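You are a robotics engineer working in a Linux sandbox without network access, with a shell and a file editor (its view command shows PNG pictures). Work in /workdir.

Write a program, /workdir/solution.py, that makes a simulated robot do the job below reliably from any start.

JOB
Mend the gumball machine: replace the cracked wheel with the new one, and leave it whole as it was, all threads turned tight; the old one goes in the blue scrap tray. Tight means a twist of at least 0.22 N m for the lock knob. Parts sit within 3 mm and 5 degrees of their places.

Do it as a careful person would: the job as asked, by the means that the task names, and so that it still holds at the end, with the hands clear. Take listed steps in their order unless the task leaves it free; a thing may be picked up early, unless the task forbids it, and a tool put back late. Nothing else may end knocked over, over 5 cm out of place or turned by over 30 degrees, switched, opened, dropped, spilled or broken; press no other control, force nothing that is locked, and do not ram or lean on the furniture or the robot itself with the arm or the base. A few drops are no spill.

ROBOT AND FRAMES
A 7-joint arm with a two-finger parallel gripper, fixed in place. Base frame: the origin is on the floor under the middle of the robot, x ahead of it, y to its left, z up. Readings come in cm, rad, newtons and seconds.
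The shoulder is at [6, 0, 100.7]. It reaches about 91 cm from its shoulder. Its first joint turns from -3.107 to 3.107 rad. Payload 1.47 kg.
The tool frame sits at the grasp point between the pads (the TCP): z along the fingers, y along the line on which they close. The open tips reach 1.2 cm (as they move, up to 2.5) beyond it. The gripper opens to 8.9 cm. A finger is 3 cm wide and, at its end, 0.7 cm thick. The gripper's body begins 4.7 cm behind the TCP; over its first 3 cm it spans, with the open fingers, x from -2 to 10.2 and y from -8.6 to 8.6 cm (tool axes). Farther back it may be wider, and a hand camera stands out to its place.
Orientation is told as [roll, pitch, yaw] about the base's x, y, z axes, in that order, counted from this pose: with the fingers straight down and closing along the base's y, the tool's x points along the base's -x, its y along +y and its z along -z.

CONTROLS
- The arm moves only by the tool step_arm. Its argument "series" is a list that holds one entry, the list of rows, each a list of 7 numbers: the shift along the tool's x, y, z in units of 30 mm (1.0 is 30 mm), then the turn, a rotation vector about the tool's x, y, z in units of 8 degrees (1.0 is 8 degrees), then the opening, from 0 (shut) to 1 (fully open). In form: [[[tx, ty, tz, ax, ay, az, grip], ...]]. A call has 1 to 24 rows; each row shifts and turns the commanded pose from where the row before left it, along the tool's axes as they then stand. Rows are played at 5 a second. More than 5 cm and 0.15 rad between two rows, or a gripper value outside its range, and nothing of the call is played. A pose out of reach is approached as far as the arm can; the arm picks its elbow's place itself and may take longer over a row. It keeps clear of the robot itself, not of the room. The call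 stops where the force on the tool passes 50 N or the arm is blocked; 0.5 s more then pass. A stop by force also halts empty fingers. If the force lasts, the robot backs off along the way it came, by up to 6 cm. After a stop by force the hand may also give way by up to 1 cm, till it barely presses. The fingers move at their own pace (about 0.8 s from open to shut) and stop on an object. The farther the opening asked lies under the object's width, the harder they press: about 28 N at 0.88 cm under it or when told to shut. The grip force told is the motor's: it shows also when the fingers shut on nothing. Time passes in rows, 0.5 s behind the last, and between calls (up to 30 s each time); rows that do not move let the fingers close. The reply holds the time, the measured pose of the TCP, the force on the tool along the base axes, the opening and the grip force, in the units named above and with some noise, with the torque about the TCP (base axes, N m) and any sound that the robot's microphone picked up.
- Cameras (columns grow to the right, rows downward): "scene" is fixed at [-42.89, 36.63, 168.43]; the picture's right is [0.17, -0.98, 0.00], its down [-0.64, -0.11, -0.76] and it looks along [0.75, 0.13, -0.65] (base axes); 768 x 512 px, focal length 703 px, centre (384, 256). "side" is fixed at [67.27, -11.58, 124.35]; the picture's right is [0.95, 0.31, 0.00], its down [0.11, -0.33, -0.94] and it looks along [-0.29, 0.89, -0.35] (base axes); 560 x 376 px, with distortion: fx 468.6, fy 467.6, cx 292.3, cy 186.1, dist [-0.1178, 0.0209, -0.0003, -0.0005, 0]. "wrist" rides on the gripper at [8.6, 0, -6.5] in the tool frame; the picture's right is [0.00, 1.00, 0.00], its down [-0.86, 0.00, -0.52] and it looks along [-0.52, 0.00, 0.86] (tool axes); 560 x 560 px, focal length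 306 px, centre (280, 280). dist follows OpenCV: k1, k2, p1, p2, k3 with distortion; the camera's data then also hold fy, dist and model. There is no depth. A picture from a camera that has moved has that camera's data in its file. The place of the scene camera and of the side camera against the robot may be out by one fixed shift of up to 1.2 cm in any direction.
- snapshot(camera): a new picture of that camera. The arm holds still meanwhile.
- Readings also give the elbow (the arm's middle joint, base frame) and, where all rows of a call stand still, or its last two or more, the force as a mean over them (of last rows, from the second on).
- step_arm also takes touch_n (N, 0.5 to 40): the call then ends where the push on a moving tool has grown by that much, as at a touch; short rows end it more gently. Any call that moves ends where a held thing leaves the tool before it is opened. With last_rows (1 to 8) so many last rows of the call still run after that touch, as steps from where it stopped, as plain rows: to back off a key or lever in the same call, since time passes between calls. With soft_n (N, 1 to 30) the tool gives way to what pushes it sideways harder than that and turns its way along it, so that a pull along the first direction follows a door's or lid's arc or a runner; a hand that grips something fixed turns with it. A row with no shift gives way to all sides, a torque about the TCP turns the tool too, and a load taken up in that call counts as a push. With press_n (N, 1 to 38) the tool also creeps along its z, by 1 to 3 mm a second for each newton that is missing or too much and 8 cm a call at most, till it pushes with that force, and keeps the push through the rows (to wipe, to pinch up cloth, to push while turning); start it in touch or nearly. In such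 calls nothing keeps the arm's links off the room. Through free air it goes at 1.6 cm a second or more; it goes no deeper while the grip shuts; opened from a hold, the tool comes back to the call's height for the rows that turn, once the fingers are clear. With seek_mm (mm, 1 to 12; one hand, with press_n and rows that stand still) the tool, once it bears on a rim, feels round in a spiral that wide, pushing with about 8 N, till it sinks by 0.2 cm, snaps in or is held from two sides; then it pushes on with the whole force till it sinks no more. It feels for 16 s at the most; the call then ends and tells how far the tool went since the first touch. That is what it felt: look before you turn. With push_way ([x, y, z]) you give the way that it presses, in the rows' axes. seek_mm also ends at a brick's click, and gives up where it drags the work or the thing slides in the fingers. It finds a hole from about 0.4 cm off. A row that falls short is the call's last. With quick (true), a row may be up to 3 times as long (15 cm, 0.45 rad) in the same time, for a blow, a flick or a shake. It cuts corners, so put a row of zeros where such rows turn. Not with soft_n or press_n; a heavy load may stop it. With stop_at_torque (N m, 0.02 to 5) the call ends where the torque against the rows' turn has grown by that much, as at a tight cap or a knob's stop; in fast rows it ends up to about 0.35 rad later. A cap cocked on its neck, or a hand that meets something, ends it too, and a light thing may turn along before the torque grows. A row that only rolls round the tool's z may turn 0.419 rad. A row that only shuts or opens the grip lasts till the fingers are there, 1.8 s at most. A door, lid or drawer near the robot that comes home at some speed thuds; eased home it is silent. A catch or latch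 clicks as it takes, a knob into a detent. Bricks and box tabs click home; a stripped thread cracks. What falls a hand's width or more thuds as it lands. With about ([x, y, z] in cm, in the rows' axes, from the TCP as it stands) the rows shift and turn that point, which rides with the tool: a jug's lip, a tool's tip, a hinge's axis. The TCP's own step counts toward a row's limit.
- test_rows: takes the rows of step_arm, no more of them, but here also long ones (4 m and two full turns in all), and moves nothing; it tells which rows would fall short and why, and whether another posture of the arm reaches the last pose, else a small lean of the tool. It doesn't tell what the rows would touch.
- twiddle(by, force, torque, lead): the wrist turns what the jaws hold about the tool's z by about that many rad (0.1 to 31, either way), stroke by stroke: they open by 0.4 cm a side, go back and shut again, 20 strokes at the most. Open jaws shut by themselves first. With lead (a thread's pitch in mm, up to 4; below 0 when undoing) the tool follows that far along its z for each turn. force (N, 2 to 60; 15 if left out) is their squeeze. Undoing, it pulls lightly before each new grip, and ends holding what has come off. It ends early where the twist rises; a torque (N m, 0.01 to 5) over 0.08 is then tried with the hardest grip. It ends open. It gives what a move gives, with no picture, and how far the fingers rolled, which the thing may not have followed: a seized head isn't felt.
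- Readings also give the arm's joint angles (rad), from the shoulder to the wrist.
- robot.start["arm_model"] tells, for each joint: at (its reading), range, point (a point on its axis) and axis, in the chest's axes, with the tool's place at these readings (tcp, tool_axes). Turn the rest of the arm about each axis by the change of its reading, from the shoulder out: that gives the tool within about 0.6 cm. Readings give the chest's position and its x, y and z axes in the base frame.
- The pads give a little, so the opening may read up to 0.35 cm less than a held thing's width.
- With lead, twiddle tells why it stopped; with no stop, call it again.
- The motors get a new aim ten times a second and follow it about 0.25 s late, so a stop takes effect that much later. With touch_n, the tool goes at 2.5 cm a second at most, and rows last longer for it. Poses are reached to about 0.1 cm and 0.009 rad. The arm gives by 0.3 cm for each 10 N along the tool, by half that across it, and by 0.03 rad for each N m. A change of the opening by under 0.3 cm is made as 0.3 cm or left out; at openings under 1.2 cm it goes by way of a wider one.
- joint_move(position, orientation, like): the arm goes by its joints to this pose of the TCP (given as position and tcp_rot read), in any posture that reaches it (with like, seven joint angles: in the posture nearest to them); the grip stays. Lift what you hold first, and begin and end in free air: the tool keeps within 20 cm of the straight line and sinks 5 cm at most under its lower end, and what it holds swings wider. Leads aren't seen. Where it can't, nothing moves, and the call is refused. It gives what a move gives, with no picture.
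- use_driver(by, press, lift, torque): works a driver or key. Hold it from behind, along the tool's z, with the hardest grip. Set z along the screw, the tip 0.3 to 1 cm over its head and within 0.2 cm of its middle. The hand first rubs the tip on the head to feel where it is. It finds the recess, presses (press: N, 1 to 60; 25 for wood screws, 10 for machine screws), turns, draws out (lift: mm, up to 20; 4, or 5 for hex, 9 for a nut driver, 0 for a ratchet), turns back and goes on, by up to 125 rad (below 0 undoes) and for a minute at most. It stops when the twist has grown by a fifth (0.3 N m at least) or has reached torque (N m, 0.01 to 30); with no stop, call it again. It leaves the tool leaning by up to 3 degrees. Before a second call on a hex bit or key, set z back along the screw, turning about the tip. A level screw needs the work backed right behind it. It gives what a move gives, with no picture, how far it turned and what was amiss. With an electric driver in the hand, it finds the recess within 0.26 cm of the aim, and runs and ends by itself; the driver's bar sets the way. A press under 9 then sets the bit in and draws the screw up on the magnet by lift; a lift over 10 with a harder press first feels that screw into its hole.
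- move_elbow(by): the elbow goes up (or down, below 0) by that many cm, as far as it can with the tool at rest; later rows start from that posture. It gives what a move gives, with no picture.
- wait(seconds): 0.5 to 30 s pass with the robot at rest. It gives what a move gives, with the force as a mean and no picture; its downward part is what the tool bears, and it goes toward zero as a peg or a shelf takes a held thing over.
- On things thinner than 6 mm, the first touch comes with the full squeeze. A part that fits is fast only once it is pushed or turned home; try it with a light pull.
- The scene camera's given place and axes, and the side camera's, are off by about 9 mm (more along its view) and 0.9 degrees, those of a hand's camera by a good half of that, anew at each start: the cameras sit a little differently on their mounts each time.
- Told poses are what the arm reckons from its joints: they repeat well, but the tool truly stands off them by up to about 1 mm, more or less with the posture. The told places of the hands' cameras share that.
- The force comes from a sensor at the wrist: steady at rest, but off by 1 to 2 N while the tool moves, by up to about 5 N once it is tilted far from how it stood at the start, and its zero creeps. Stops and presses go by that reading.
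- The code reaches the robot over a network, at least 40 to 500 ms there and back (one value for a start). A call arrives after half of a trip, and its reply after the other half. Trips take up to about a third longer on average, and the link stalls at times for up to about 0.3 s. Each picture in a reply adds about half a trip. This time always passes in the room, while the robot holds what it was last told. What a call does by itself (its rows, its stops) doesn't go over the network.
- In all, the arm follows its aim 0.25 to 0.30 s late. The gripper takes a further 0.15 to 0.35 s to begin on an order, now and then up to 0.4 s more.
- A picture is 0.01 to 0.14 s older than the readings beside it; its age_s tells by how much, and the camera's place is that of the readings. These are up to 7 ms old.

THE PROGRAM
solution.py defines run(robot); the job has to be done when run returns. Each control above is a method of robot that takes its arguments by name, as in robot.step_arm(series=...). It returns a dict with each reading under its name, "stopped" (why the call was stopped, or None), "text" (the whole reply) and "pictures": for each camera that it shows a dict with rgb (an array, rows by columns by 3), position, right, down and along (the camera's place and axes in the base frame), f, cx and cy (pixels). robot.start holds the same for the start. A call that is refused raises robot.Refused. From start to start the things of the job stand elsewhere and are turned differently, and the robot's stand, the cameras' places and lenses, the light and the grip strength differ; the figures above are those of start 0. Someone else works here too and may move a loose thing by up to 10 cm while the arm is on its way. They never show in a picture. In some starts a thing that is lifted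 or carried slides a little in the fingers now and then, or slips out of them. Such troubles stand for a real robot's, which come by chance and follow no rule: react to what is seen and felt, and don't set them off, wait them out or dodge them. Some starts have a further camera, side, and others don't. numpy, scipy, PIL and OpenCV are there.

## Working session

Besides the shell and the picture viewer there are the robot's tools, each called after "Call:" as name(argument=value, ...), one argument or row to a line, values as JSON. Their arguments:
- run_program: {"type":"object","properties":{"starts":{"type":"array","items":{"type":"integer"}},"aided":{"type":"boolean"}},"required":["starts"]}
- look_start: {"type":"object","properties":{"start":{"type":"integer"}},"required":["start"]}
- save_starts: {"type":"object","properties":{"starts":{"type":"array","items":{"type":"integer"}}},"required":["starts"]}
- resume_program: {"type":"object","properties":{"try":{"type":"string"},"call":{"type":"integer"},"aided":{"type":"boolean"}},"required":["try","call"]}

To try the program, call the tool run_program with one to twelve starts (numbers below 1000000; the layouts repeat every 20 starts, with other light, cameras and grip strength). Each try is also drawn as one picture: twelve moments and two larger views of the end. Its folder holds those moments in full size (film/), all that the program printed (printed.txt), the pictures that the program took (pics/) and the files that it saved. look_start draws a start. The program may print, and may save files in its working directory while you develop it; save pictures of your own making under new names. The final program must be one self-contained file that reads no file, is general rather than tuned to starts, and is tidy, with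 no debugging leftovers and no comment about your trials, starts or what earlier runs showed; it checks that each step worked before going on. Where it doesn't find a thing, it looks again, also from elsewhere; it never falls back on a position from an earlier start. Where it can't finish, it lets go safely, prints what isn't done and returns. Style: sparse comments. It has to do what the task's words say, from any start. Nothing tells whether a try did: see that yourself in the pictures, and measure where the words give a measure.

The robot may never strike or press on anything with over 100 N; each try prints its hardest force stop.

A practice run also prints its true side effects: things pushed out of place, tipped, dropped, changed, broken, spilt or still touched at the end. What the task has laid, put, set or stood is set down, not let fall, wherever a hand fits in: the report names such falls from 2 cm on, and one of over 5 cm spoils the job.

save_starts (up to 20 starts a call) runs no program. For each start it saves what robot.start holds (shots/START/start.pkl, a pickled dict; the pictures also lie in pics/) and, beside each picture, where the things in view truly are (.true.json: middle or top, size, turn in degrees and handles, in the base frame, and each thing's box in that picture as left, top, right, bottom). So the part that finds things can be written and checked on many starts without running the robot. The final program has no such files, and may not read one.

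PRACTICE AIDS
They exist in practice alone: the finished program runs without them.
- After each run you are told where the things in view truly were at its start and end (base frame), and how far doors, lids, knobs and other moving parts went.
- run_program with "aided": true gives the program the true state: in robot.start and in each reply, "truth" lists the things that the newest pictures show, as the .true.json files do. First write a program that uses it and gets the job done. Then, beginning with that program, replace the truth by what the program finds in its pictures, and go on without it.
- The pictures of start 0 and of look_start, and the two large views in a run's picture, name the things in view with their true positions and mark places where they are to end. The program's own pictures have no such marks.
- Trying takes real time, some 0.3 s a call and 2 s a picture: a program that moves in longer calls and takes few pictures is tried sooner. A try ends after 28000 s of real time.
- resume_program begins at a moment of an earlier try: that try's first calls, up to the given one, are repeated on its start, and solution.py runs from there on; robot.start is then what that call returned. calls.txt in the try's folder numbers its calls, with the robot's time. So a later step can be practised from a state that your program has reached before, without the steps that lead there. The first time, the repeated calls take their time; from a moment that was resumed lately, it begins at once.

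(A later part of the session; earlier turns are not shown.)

```bash
cd /workdir && ls && wc -l src/*.py && cat src/a_head.py src/b_parts.py
```

```text
__pycache__
dev
pics
runs
shots
solution.py
src
start0
  109 src/a_head.py
  113 src/b_parts.py
  288 src/c_vision.py
  126 src/d_arm.py
   74 src/e_table.py
  842 src/f_job.py
 1552 total
"""Mend the gumball machine: strip it down to the wheel, swap that, and build it up again.

Lengths are in cm. A part's own frame has its origin in the middle of its underside.
"""
from contextlib import suppress
from dataclasses import dataclass, field, replace
from functools import partial
from itertools import product

import cv2
import numpy as np
from scipy.optimize import least_squares
from scipy.spatial.transform import Rotation

UP = np.array([0.0, 0.0, 1.0])
FINGERS_DOWN = np.diag([-1.0, 1.0, -1.0])
SHOULDER = np.array([6.0, 0.0, 100.7])
USUAL_TABLE = 74.0
FULL_OPENING = 8.9
# The share of a thing's edges that a picture has to show.
SEEN = 0.38


class Trouble(Exception):
    """A step did not work."""


def length(v):
    return np.linalg.norm(v, axis=-1)


def unit(v):
    return v / (length(v)[..., None] + 1e-12)


def turn(vector):
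    return Rotation.from_rotvec(vector).as_matrix()


def turn_vector(matrix):
    return Rotation.from_matrix(matrix).as_rotvec()


def wrap(angle, period=2 * np.pi):
    return (angle + period / 2) % period - period / 2


def radial(angle):
    return np.stack([np.cos(angle), np.sin(angle), np.zeros_like(angle)], -1)


def bearing(v):
    return np.arctan2(v[..., 1], v[..., 0])


def apart(a, b):
    """Distance as seen from above."""
    return length((a - b)[..., :2])


def righting(axis):
    """The least turn that stands this axis upright."""
    return turn(unit(np.cross(axis, UP)) * np.arccos(np.clip(axis[2], -1, 1)))


def lattice(middle, radius, step, rise=0.0):
    """Places within a radius of the middle, and up to a rise above and below it."""
    across = np.arange(-int(radius / step), int(radius / step) + 1) * step
    heights = np.arange(-int(rise / step), int(rise / step) + 1) * step
    offsets = np.stack(np.meshgrid(across, across, heights), -1).reshape(-1, 3)
    return middle + offsets[length(offsets[:, :2]) <= radius]


def fingertip(width):
    """How far the fingertips reach beyond the TCP at this opening."""
    return np.interp(width, [0, 2, 3.5, 5.1, 7, 8.9], [2.55, 2.55, 2.46, 2.27, 1.85, 1.21])


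@dataclass(eq=False)
class Pose:
    """Where a thing is, and how well the pictures bear that out."""
    place: np.ndarray
    axes: np.ndarray = field(default_factory=lambda: np.eye(3))
    score: float = 0.0

    def moved(self, step):
        return Pose(self.place + step[:3], turn(step[3:6]) @ self.axes)

    def shifted(self, shift):
        return Pose(self.place + shift, self.axes)

    def carry(self, points):
        return points @ self.axes.T + self.place

    def inverse(self):
        return Pose(-self.place @ self.axes, self.axes.T)

    def __matmul__(self, other):
        return Pose(self.carry(other.place), self.axes @ other.axes)

    @property
    def yaw(self):
        return float(bearing(righting(self.axes[:, 2]) @ self.axes[:, 0]))

    @property
    def lean(self):
        return float(np.arccos(np.clip(self.axes[2, 2], -1, 1)))


# ---------------------------------------------------------------- the parts

@dataclass
class Shape:
    """A round body: profiles and sharp rims of (r, z), solid tubes (outer r, inner r, z, z), and holes."""
    profiles: list
    rims: list
    solids: list
    holes: tuple = None

    def plus(self, other, height):
        return Shape(self.profiles + [[(r, z + height) for r, z in line] for line in other.profiles],
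                     self.rims + [(r, z + height) for r, z in other.rims],
                     self.solids + [(a, b, c + height, d + height) for a, b, c, d in other.solids])

    def plain(self):
        return Shape(self.profiles, self.rims, self.solids)


def disc_with_hub(radius, thick, hub, top, holes):
    return Shape([[(radius, 0), (radius, thick)], [(hub, thick), (hub, top)]],
                 [(radius, 0), (radius, thick), (hub, top), (0.3, top)],
                 [(radius, 0, 0, thick), (hub, 0, thick - 0.1, top)], (*holes, thick))


RIM, ROD_TOP = 7.4, 19.4
BODY = Shape([[(5.76, 0.05), (5.76, 0.6), (5.14, 1.5), (4.74, 2.7), (4.61, 3.9), (4.58, 5.1), (4.58, RIM)],
              [(0.26, 8.6), (0.26, ROD_TOP - 0.1)]],
             [(5.76, 0.05), (4.58, RIM), (4.18, RIM)],
             [(5.76, 0, 0, 0.6), (5.4, 0, 0, 1.1), (5.14, 0, 0, 1.5), (4.92, 0, 0, 2.1), (4.74, 0, 0, 2.7),
              (4.58, 0, 0, 4.6), (4.58, 4.18, 4.5, RIM)])
WHEEL = disc_with_hub(3.5, 0.69, 1.09, 1.98, (3, 2.3, 0.82))
BAFFLE = disc_with_hub(3.99, 0.3, 0.87, 1.7, (4, 2.2, 0.93))
GLOBE = Shape([[(r * np.cos(a), 4.27 + r * np.sin(a)) for a in np.linspace(-0.7, 1.05, 15)]
               for r in (5.27, 5.06, 4.82)] + [[(2.59, 8.9), (2.59, 9.78)]],
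              [(2.59, 9.78), (2.28, 9.78), (2.5, 8.74), (3.9, 0.55), (3.66, 0.75), (3.96, 0), (3.72, 0)], [])
LID = Shape([[(2.96, 0), (2.96, 0.6), (2.85, 0.8), (2.6, 0.92), (1.24, 1.2)], [(1.24, 1.2), (1.24, 2.08)]],
            [(2.96, 0), (1.24, 2.08), (0.3, 2.08)],
            [(2.96, 0, 0, 0.6), (2.6, 0, 0, 0.92), (1.24, 0, 0.8, 2.08)])
BOSS = Shape([[(0.8, 0), (0.8, 0.38)]], [(0.8, 0.38), (0.8, 0), (0.41, 0)], [(0.8, 0, 0, 0.4)])
KNOB = BOSS.plus(Shape([[(1.34, 0), (1.34, 1.31)]], [(1.34, 0), (1.34, 1.31)], [(1.34, 0, 0, 1.31)]), 0.38)
# The knob on its head and on its side, with its middle over the origin.
ON_HEAD = Pose(2.0 * UP, turn([0, np.pi, 0]))
ON_SIDE = [Pose(1.25 * UP - radial(a), turn(a * UP) @ turn([0, 1.49, 0])) for a in np.radians(range(0, 360, 10))]


@dataclass(eq=False)
class Part:
    """A loose part. The fingers take it by a hub, with the hand tilted so that the rod can pass it."""
    name: str
    shape: Shape
    radius: float
    height: float
    seat: float
    hub: float
    opening: float
    low: float
    usual_tilt: float
    tilt: float = None
    seen: float = SEEN
    pose: Pose = None
    seated: bool = True
    home_yaw: float = 0.0
    blocked_yaws: tuple = ()

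    def __post_init__(self):
        self.tilt = self.usual_tilt

    @property
    def fallen(self):
        return self.pose.lean > 0.45

    @property
    def period(self):
        return 2 * np.pi / self.shape.holes[0] if self.shape.holes else 2 * np.pi

    @property
    def hold(self):
        """The TCP's height over the part's underside, with the fingers' lowest corner at the height low."""
        return self.low + 1.5 * np.sin(abs(self.tilt)) + fingertip(self.hub) * np.cos(self.tilt)

    @property
    def swings(self):
        """The hand's least, best and greatest yaw, counted back from the bearing of its place.

        The last joint's stop lies near zero. A tilt below zero is for the hand turned half round.
        """
        return np.radians((15, 40, 115) if self.tilt > 0 else (80, 180, 280) if self.tilt < 0 else (15, 90, 280))

    def grip(self, place, yaw):
        """The hand's pose for taking the part at a place."""
        return Pose(place - self.tilt * radial(yaw) + self.hold * UP, hand_axes(yaw, self.tilt))


def hand_axes(yaw, tilt):
    """The fingers point down and, by the tilt, forward along the yaw; the camera is behind them."""
    return turn(yaw * UP) @ turn([0, -tilt, 0]) @ FINGERS_DOWN


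def hand_yaw(hand):
    return Pose(hand.place, hand.axes @ FINGERS_DOWN).yaw


def list_parts():
    wheel = (WHEEL, 3.5, 2.0, 4.6, 2.16, 3.3, 0.8, 0.663)
    return [Part("lock knob", KNOB, 1.4, 2.0, 18.4, 2.67, 4.4, 0.29, 0.0),
            Part("lid", LID, 3.0, 2.1, 16.3, 2.5, 4.2, 1.26, 0.26),
            Part("globe", GLOBE, 5.3, 9.8, 7.0, 5.15, 7.0, 8.66, 0.35, seen=0.65 * SEEN),
            Part("baffle plate", BAFFLE, 4.0, 1.7, 6.7, 1.77, 3.2, 0.43, 0.663),
            Part("cracked wheel", *wheel),
            Part("new wheel", *wheel, seated=False)]
```

```bash
cd /workdir && cat src/c_vision.py src/d_arm.py
```

```text
# ---------------------------------------------------------------- pictures

class View:
    """One picture with its camera; mount is the correction to the told place of the camera."""

    def __init__(self, picture, mount=None, hand=None, width=0.0):
        self.rgb = np.asarray(picture["rgb"])
        self.told = np.array(picture["position"], float)
        self.told_axes = np.array([picture[k] for k in ("right", "down", "along")], float)
        self.focal = float(picture["f"])
        self.centre = np.array([picture["cx"], picture["cy"]]) - 0.5
        self.hand, self.width = hand, width
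        self.aim(np.zeros(6) if mount is None else mount)
        self.smooth = cv2.GaussianBlur(self.rgb.astype(np.float32), (0, 0), 0.8)
        gx, gy = (cv2.Sobel(self.smooth, cv2.CV_32F, *way) / 8 for way in ((1, 0), (0, 1)))
        xx, yy, xy = (gx * gx).mean(-1), (gy * gy).mean(-1), (gx * gy).mean(-1)
        self.steepness = np.sqrt(xx + yy)
        self.grain = max(0.5, float(np.percentile(np.r_[self.steepness[self.steepness > 0.03], 0], 35)))
        # The cosine and sine of twice the edge's angle, weighted by how clear the edge is.
        self.edges = np.dstack([xx - yy, 2 * xy]) / (xx + yy + (2.5 * self.grain) ** 2)[..., None]

    def aim(self, mount):
        self.eye = self.told + mount[:3] @ self.told_axes
        self.axes = turn(mount[3:]) @ self.told_axes

    def project(self, points):
        q = (points - self.eye) @ self.axes.T
        return q[..., :2] / np.maximum(q[..., 2:], 1e-3) * self.focal + self.centre

    def sees(self, points):
        """Whether points are in the picture and not behind the fingers."""
        uv = self.project(points)
        rows, columns = self.rgb.shape[:2]
        ok = (uv > 3).all(-1) & (uv[..., 0] < columns - 4) & (uv[..., 1] < rows - 4)
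        if self.hand is None:
            return ok
        to_hand = self.hand.inverse()
        eye = to_hand.carry(self.eye)
        way = to_hand.carry(points) - eye
        way[np.abs(way) < 1e-9] = 1e-9
        tip, half = fingertip(self.width), self.width / 2
        boxes = [((-2.5, -6, -9), (2.5, 6, -4.4))]
        for side in (-1, 1):
            for inner, outer, back, front in ((-0.08, 0.9, -2, 0.12), (-0.08, 1.3, -4.2, -0.8), (-1, 5, -9, -4.0)):
                left, right = sorted((side * (half + inner), side * (half + outer)))
                boxes.append(((-1.65, left, tip + back), (1.65, right, tip + front)))
        for low, high in boxes:
            a, b = (low - eye) / way, (high - eye) / way
            enter, leave = np.minimum(a, b).max(-1), np.maximum(a, b).min(-1)
            ok &= ~((enter < leave) & (enter < 1) & (leave > 0))
        return ok

    def step_at(self, place):
        """What two pixels span at a place."""
        return 2 * length(place - self.eye) / self.focal

    def excess(self, channel):
        """By how much one colour outweighs the other two, from -1 to 1."""
        own, other = self.smooth[..., channel], np.delete(self.smooth, channel, -1).max(-1)
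        return (own - other) / (own + other + 20)


def sample(image, uv):
    flat = np.clip(uv.reshape(-1, 2), -9, 9999).astype(np.float32)
    rows = np.pad(flat, ((0, 1024 - len(flat) % 1024), (0, 0))).reshape(-1, 1024, 2)
    out = cv2.remap(image, rows, None, cv2.INTER_LINEAR, borderMode=cv2.BORDER_REPLICATE)
    return out.reshape((-1,) + image.shape[2:])[:len(flat)].reshape(uv.shape[:-1] + image.shape[2:])


def hidden(points, eye, solids):
    """Whether tubes round the z axis stand between points and the eye."""
    way = eye - points
    way[np.abs(way[:, 2]) < 1e-6, 2] = 1e-6
    nearest = -(points[:, :2] * way[:, :2]).sum(1) / ((way[:, :2] ** 2).sum(1) + 1e-9)
    behind = np.zeros(len(points), bool)
    for outer, inner, low, high in solids:
        a, b = (low + 0.02 - points[:, 2]) / way[:, 2], (high - 0.02 - points[:, 2]) / way[:, 2]
        a, b = np.maximum(np.minimum(a, b), 0), np.minimum(np.maximum(a, b), 1)
        radii = [length(points[:, :2] + t[:, None] * way[:, :2]) for t in (np.clip(nearest, a, b), a, b)]
        behind |= (a < b) & (radii[0] < outer - 0.04) & (np.maximum(radii[1], radii[2]) > inner)
    return behind


def outline(shape, eye, pitch):
    """Points and tangents of the edges of a shape that are visible from an eye in its frame."""
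    points, tangents = [], []
    distance, facing = length(eye[:2]) + 1e-6, bearing(eye)

    def add_ring(middle, r, cosines=(-2, 2)):
        angles = np.linspace(0, 2 * np.pi, max(14, int(2 * np.pi * r / pitch)), endpoint=False)
        angles = facing + angles[(np.cos(angles) > min(cosines)) & (np.cos(angles) < max(cosines))]
        points.append(middle + r * radial(angles))
        tangents.append(radial(angles + np.pi / 2))

    for r, z in shape.rims:
        add_ring(z * UP, r)
    if shape.holes:
        count, away, r, z = shape.holes
        for k in range(count):
            add_ring(away * radial(2 * np.pi * k / count) + z * UP, r)
    for profile in shape.profiles:
        slopes = [(r1 - r0) / (z1 - z0) for (r0, z0), (r1, z1) in zip(profile, profile[1:])]
        for (r, z), *sides in zip(profile[1:], slopes, slopes[1:]):
            add_ring(z * UP, r, [(r + slope * (eye[2] - z)) / distance for slope in sides])
        for (r0, z0), (r1, z1), slope in zip(profile, profile[1:], slopes):
            cosine = (r0 + slope * (eye[2] - z0)) / distance
            if abs(cosine) < 1:
                count = max(1, round(np.hypot(r1 - r0, z1 - z0) / pitch))
                t = (np.arange(count)[:, None] + 0.5) / count
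                for out in radial(facing + np.arccos(cosine) * np.array([-1, 1])):
                    points.append((r0 + (r1 - r0) * t) * out + (z0 + (z1 - z0) * t) * UP)
                    tangents.append(np.tile(unit(slope * out + UP), (count, 1)))
    points, tangents = np.concatenate(points), np.concatenate(tangents)
    seen = ~hidden(points, eye, shape.solids)
    return points[seen], tangents[seen]


def edges_in(view, shape, pose, pitch=0.2):
    """A posed shape's visible edge points, their pixels and normals, and a count to weigh them against."""
    points, tangents = outline(shape, pose.inverse().carry(view.eye), pitch)
    seen = view.sees(pose.carry(points))
    count = max(seen.sum(), 0.7 * len(seen))
    points, tangents = points[seen], tangents[seen]
    uv = view.project(pose.carry(points))
    along = unit(view.project(pose.carry(points + 0.01 * tangents)) - uv)
    return points, uv, along[:, ::-1] * (1, -1), count


def agreement(view, uv, normals):
    edges = sample(view.edges, uv)
    nx, ny = normals[..., 0], normals[..., 1]
    return edges[..., 0] * (nx * nx - ny * ny) + edges[..., 1] * 2 * nx * ny


def nearest_edges(view, uv, normals, reach):
    """The offset along each normal to the likeliest edge, and how far that can be trusted."""
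    steps = np.arange(-reach - 1, reach + 1.01, 0.5)
    line = sample(view.smooth, uv[:, None] + steps[None, :, None] * normals[:, None])
    slope = np.sqrt(((line[:, 2:] - line[:, :-2]) ** 2).mean(-1))
    left, mid, right, steps = slope[:, :-2], slope[:, 1:-1], slope[:, 2:], steps[2:-2]
    clear = mid ** 2 / (mid ** 2 + (3 * view.grain) ** 2) * (mid / (mid.max(1, keepdims=True) + 1e-6)) ** 0.3
    merit = np.where((mid >= left) & (mid > right), clear * np.exp(-0.5 * (steps / (0.7 * reach)) ** 2), 0)
    rows, best = np.arange(len(uv)), merit.argmax(1)
    left, mid, right = left[rows, best], mid[rows, best], right[rows, best]
    offset = steps[best] + 0.25 * np.clip((left - right) / np.minimum(left - 2 * mid + right, -1e-6), -1, 1)
    trust = np.clip(agreement(view, uv + offset[:, None] * normals, normals), 0, 1)
    return offset, trust * (merit[rows, best] > 0)


# The ways in which a fit may move a pose: each row is a likely shift and turn.
FLAT = np.diag([3, 3, 0, 0, 0, 0.5])[[0, 1, 5]]
UPRIGHT = np.diag([3, 3, 3, 0, 0, 0.5])[[0, 1, 2, 5]]
FREE = np.diag([1, 1, 1, 0.1, 0.1, 0.5])
MOUNT_SPREAD = np.array([0.5, 0.5, 0.5, 0.008, 0.008, 0.008])


def fit(views, shape, pose, freedom=FLAT, reaches=(3, 3, 2, 2, 1.5, 1.5), mount=None):
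    """Pull a pose, and the camera's mount if one is given, onto the edges in some pictures."""
    own = len(freedom)
    total = np.r_[np.zeros(own), [] if mount is None else mount / MOUNT_SPREAD]
    for reach in reaches:
        normal, right = np.eye(len(total)), -total
        for view in views:
            points, uv, normals, _ = edges_in(view, shape, pose)
            if len(points) < 8:
                continue
            offset, trust = nearest_edges(view, uv, normals, reach)
            nudged = [view.project(pose.moved(1e-4 * way).carry(points)) for way in freedom]
            if mount is not None:
                for way in np.diag(MOUNT_SPREAD):
                    view.aim(mount + 1e-4 * way)
                    nudged.append(view.project(pose.carry(points)))
            slopes = ((np.array(nudged) - uv) * normals).sum(-1) / 1e-4
            weight = 0.5 * trust / (1 + (offset / (0.4 * reach)) ** 2) ** 2
            normal += (slopes * weight) @ slopes.T
            right += slopes @ (weight * offset)
        step = np.linalg.solve(normal, right)
        pose, total = pose.moved(step[:own] @ freedom), total + step
        if mount is not None:
            mount[:] = total[own:] * MOUNT_SPREAD
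            for view in views:
                view.aim(mount)
    pose.score = rate(views, shape, pose)
    return pose


def rate(views, shape, pose):
    """The share of a posed shape's visible edges that the pictures bear out."""
    good, total = 0.0, 5.0
    for view in views:
        _, uv, normals, count = edges_in(view, shape, pose)
        total += count
        if len(uv) >= 8:
            offset, trust = nearest_edges(view, uv, normals, 2)
            good += (trust * np.exp(-0.5 * offset ** 2)).sum()
    return float(good / total)


def best_of(poses):
    return max(poses, key=lambda pose: pose.score)


def with_holes(views, shape, pose, freedom):
    """Turn a pose about its own axis till the holes match."""
    if not shape.holes:
        return pose
    holes = Shape([], [], shape.solids, shape.holes)
    turned = [Pose(pose.place, pose.axes @ turn(angle * UP))
              for angle in np.linspace(-np.pi, np.pi, 36, endpoint=False) / shape.holes[0]]
    return fit(views, shape, max(turned, key=lambda pose: rate(views, holes, pose)), freedom)


def search(views, shape, places, freedom=FLAT, axes=None, tries=4):
    """The pose that fits a shape best, starting from the likeliest of many places."""
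    axes = np.eye(3) if axes is None else axes
    if not len(places):
        return Pose(np.zeros(3))
    plain, scores = shape.plain(), np.zeros(len(places))
    tiles = np.floor((places - places.min(0)) / 5) @ (1, 1e3, 1e6)
    for view, tile in product(views, np.unique(tiles)):
        group = np.flatnonzero(tiles == tile)
        points, _, normals, count = edges_in(view, plain, Pose(places[group].mean(0), axes), 0.4)
        if len(points) >= 8:
            uv = view.project(places[group, None] + points @ axes.T)
            scores[group] += agreement(view, uv, normals).sum(1) / (count + 5)
    poses = []
    for _ in range(tries):
        place = places[scores.argmax()]
        scores[length(places - place) < 2.5 * views[0].step_at(place)] = -1
        poses.append(fit(views, plain, Pose(place, axes), freedom))
    return with_holes(views, shape, best_of(poses), freedom)


def search_near(view, shape, middle, radius, rise=0.0):
    places = lattice(middle, radius, view.step_at(middle), rise)
    return search([view], shape, places, UPRIGHT if rise else FLAT)


def find_machine(view, shape, tables, step):
    """Search the whole picture, at the places where both sides of the lid would show red."""
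    red = cv2.dilate((view.excess(0) > 0.2).astype(np.float32), np.ones((7, 7)))
    floor, likely = lattice(SHOULDER * (1, 1, 0), 85, step), []
    for table in tables:
        places = floor + table * UP
        for aside, height in ((2.2, 17.2), (-2.2, 17.2)):
            marks = places + aside * view.axes[0] + height * UP
            places = places[sample(red, view.project(marks)) > 0.5]
        likely.append(places[view.sees(places + 9 * UP)])
    return search([view], shape, np.concatenate(likely), UPRIGHT if len(tables) > 1 else FLAT, tries=6)


def calibrate(views, sightings, shape, mount):
    """Find the camera's mount, and the pose of a shape, from sightings of it in several pictures."""
    marks = np.array([[4, 0, 0], [-4, 0, 0], [0, 4, RIM], [0, -4, RIM], [0, 0, ROD_TOP]], float)
    pixels = [view.project(pose.place + marks @ righting(pose.axes[:, 2])) for view, pose in zip(views, sightings)]

    def misfit(x):
        for view in views:
            view.aim(x[3:])
        misses = [(view.project(x[:3] + marks) - uv).ravel() for view, uv in zip(views, pixels)]
        return np.concatenate(misses + [x[3:] / MOUNT_SPREAD])

    x = least_squares(misfit, np.r_[sightings[-1].place, mount], loss="soft_l1", x_scale="jac").x
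    misfit(x)
    mount[:] = x[3:]
    return fit(views, shape, Pose(x[:3]), UPRIGHT, (3, 3, 2, 2, 2, 1.5, 1.5, 1.5), mount)


def find_tray(view, table, near, radius):
    """The pose of a blue patch of the tray's size that lies wholly in the picture, or None."""
    step, count = 0.25, int(radius / 0.25) + 40
    across = np.arange(-count, count + 1) * step
    cells = np.stack(np.meshgrid(near[0] + across, near[1] + across, [table]), -1)[:, :, 0]
    blue = (view.excess(2) > 0.09).astype(np.uint8)
    patches = np.zeros_like(blue)
    cv2.fillPoly(patches, cv2.findContours(blue, cv2.RETR_EXTERNAL, cv2.CHAIN_APPROX_SIMPLE)[0], 1)
    inside = sample(patches, view.project(cells + 0.3 * UP)) & sample(patches, view.project(cells + 2.0 * UP))
    trays = []
    for contour in cv2.findContours(inside, cv2.RETR_EXTERNAL, cv2.CHAIN_APPROX_SIMPLE)[0]:
        middle, size, angle = cv2.minAreaRect(contour)
        short, long = sorted(np.array(size) * step)
        tray = Pose(cells[0, 0] + np.r_[middle, 0] * step, turn(np.radians(angle) * UP))
        tray.score = cv2.contourArea(contour) * step ** 2 / (short * long + 1)
        if 9.5 < short and long < 14 and tray.score > 0.75 and view.sees(tray.place + 6 * radial(np.arange(6.0))).all():
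            trays.append(tray)
    return best_of(trays) if trays else None


# ---------------------------------------------------------------- the arm

class Arm:
    def __init__(self, robot):
        self.robot, self.mount = robot, np.zeros(6)
        self.note(robot.start)
        self.aim, self.opening = self.pose, min(self.width, FULL_OPENING)

    def note(self, reply):
        axes = Rotation.from_euler("xyz", reply["tcp_rot"]).as_matrix() @ FINGERS_DOWN
        self.pose = Pose(np.array(reply["position"], float), axes)
        self.width, self.joints, self.stopped = reply["width"], reply["joint angles"], reply["stopped"]
        self.force, self.twist = np.array(reply["contact_force"], float), reply["moment"][2]

    def by_joints(self, goal):
        """Go to a pose through free air, and end with the elbow up."""
        like = [bearing(goal.place - SHOULDER), 0, 0, 1.6, 0, 1.6, swing_at(goal.place, hand_yaw(goal)) - np.pi]
        angles = Rotation.from_matrix(goal.axes @ FINGERS_DOWN).as_euler("xyz")
        self.note(self.robot.joint_move(position=goal.place.tolist(), orientation=angles.tolist(),
                                        like=[float(angle) for angle in like]))
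        self.aim = self.pose

    def play(self, rows, **options):
        grip = float(self.opening / FULL_OPENING)
        self.note(self.robot.step_arm(series=[[[*map(float, row), grip] for row in rows]], **options))

    def line(self, goal, step=4.0, swing=0.13, **options):
        """Go straight to a pose; tells whether the hand got there."""
        shift, spin = goal.place - self.aim.place, turn_vector(self.aim.axes.T @ goal.axes)
        count = int(max(1, np.ceil(length(shift) / step), np.ceil(length(spin) / swing)))
        rows = [np.r_[shift @ self.aim.axes @ turn(spin * k / count) / 3, np.degrees(spin) / 8] / count
                for k in range(count)]
        for first in range(0, count, 24):
            self.play(rows[first:first + 24], **options)
            if self.stopped:
                break
        miss, skew = self.pose.place - goal.place, turn_vector(self.pose.axes @ goal.axes.T)
        if self.stopped or length(miss) > 0.35 or length(skew) > 0.03:
            self.aim = self.pose
            return not self.stopped and length(miss) < 0.8 and length(skew) < 0.06
        self.aim = goal.moved(np.r_[miss * min(0.5, length(shift) / 30), skew * min(0.5, length(spin))])
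        return True

    def to_height(self, z, step=2.5, **options):
        return self.line(self.aim.shifted((z - self.aim.place[2]) * UP), step, **options)

    def roll(self, angle, swing=0.4, **options):
        """Turn about the fingers' axis, clockwise as seen from behind them; tells how far the wrist went."""
        count, start = int(min(24, np.ceil(abs(angle) / swing + 1e-6))), self.joints[6]
        self.play([(0, 0, 0, 0, 0, np.degrees(angle) / 8 / count)] * count, **options)
        self.aim = self.pose
        return self.joints[6] - start

    def screw(self, angle, point):
        """Press down lightly, and turn clockwise about the upright through a point of the tool's frame."""
        down, count = -self.pose.axes[2], int(np.ceil(angle / 0.13))
        self.play([np.r_[0, 0, 0, down * np.degrees(angle) / 8 / count]] * count,
                  press_n=3, push_way=down.tolist(), about=point.tolist())
        self.aim = self.pose

    def wind(self, wrist):
        self.roll(wrist - self.joints[6])

    def rest(self, rows=2, **options):
        self.play(np.zeros((rows, 6)), **options)

    def jaws(self, opening):
        self.opening = opening
        self.rest()

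    def feel_for_hole(self):
        self.rest(4, press_n=3, seek_mm=4, push_way=(-self.pose.axes[2]).tolist())
        self.aim = self.pose

    def look(self):
        self.rest()
        return View(self.robot.snapshot(camera="wrist")["pictures"]["wrist"], self.mount, self.pose, self.width)

    def look_from_afar(self):
        return View(self.robot.snapshot(camera="scene")["pictures"]["scene"])


EASY_REACH, FULL_REACH, LEAST_REACH = 60.5, 63.4, 23.0


def stretch(places, axes):
    """How far the wrist stands from the shoulder."""
    way = places - 24.7 * axes[:, 2] - SHOULDER
    along = way @ axes[:, 2]
    return np.hypot(along, np.sqrt((way ** 2).sum(-1) - along ** 2) - 7.6)


def swing_at(places, yaw):
    return wrap(bearing(places - SHOULDER) - yaw - 2.8) + 2.8


def within_reach(pose):
    """The pose, with the hand leaning back toward the shoulder if need be."""
    hinge = np.cross(radial(bearing(pose.place - SHOULDER)), UP)
    for lean in np.arange(0, 0.7, 0.03):
        axes = turn(lean * hinge) @ pose.axes
        if stretch(pose.place, axes) < EASY_REACH:
            break
    return Pose(pose.place, axes)


def looking_at(point, distance, elevation, swing, tilt):
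    """The hand's pose with its camera at a distance from a point, swung round from the shoulder's side."""
    yaw = bearing(point - SHOULDER) - swing
    eye = point + distance * (np.sin(elevation) * UP - np.cos(elevation) * radial(yaw))
    axes = hand_axes(yaw, tilt)
    return Pose(eye - axes @ (8.6, 0, -6.5), axes)


def hand_balls(width):
    """Balls (x, y, z, r) that cover the hand, in the tool's frame."""
    tip, half = fingertip(width), width / 2
    balls = [(0, 0, -16, 4.2), (0, 0, -21, 4.5), (0, 0, -26, 6.0), (9, 0, -8, 2.0), (5.5, 0, -10, 2.3),
             (-3.8, 0, -10, 2.4)]
    for side in (-1, 1):
        balls += [(x, side * (half + 0.3), tip - 0.6, 0.65) for x in (-1, 0, 1)]
        balls += [(0, side * (half + 0.4), tip - 2.4, 1.5), (0, side * (half + 1.2), tip - 5, 1.7),
                  (0, side * (half + 2.6), -6, 1.9), (0, side * 2.4, -7.3, 2.8), (0, side * 1.5, -11.5, 3.9)]
    return np.array(balls)
```

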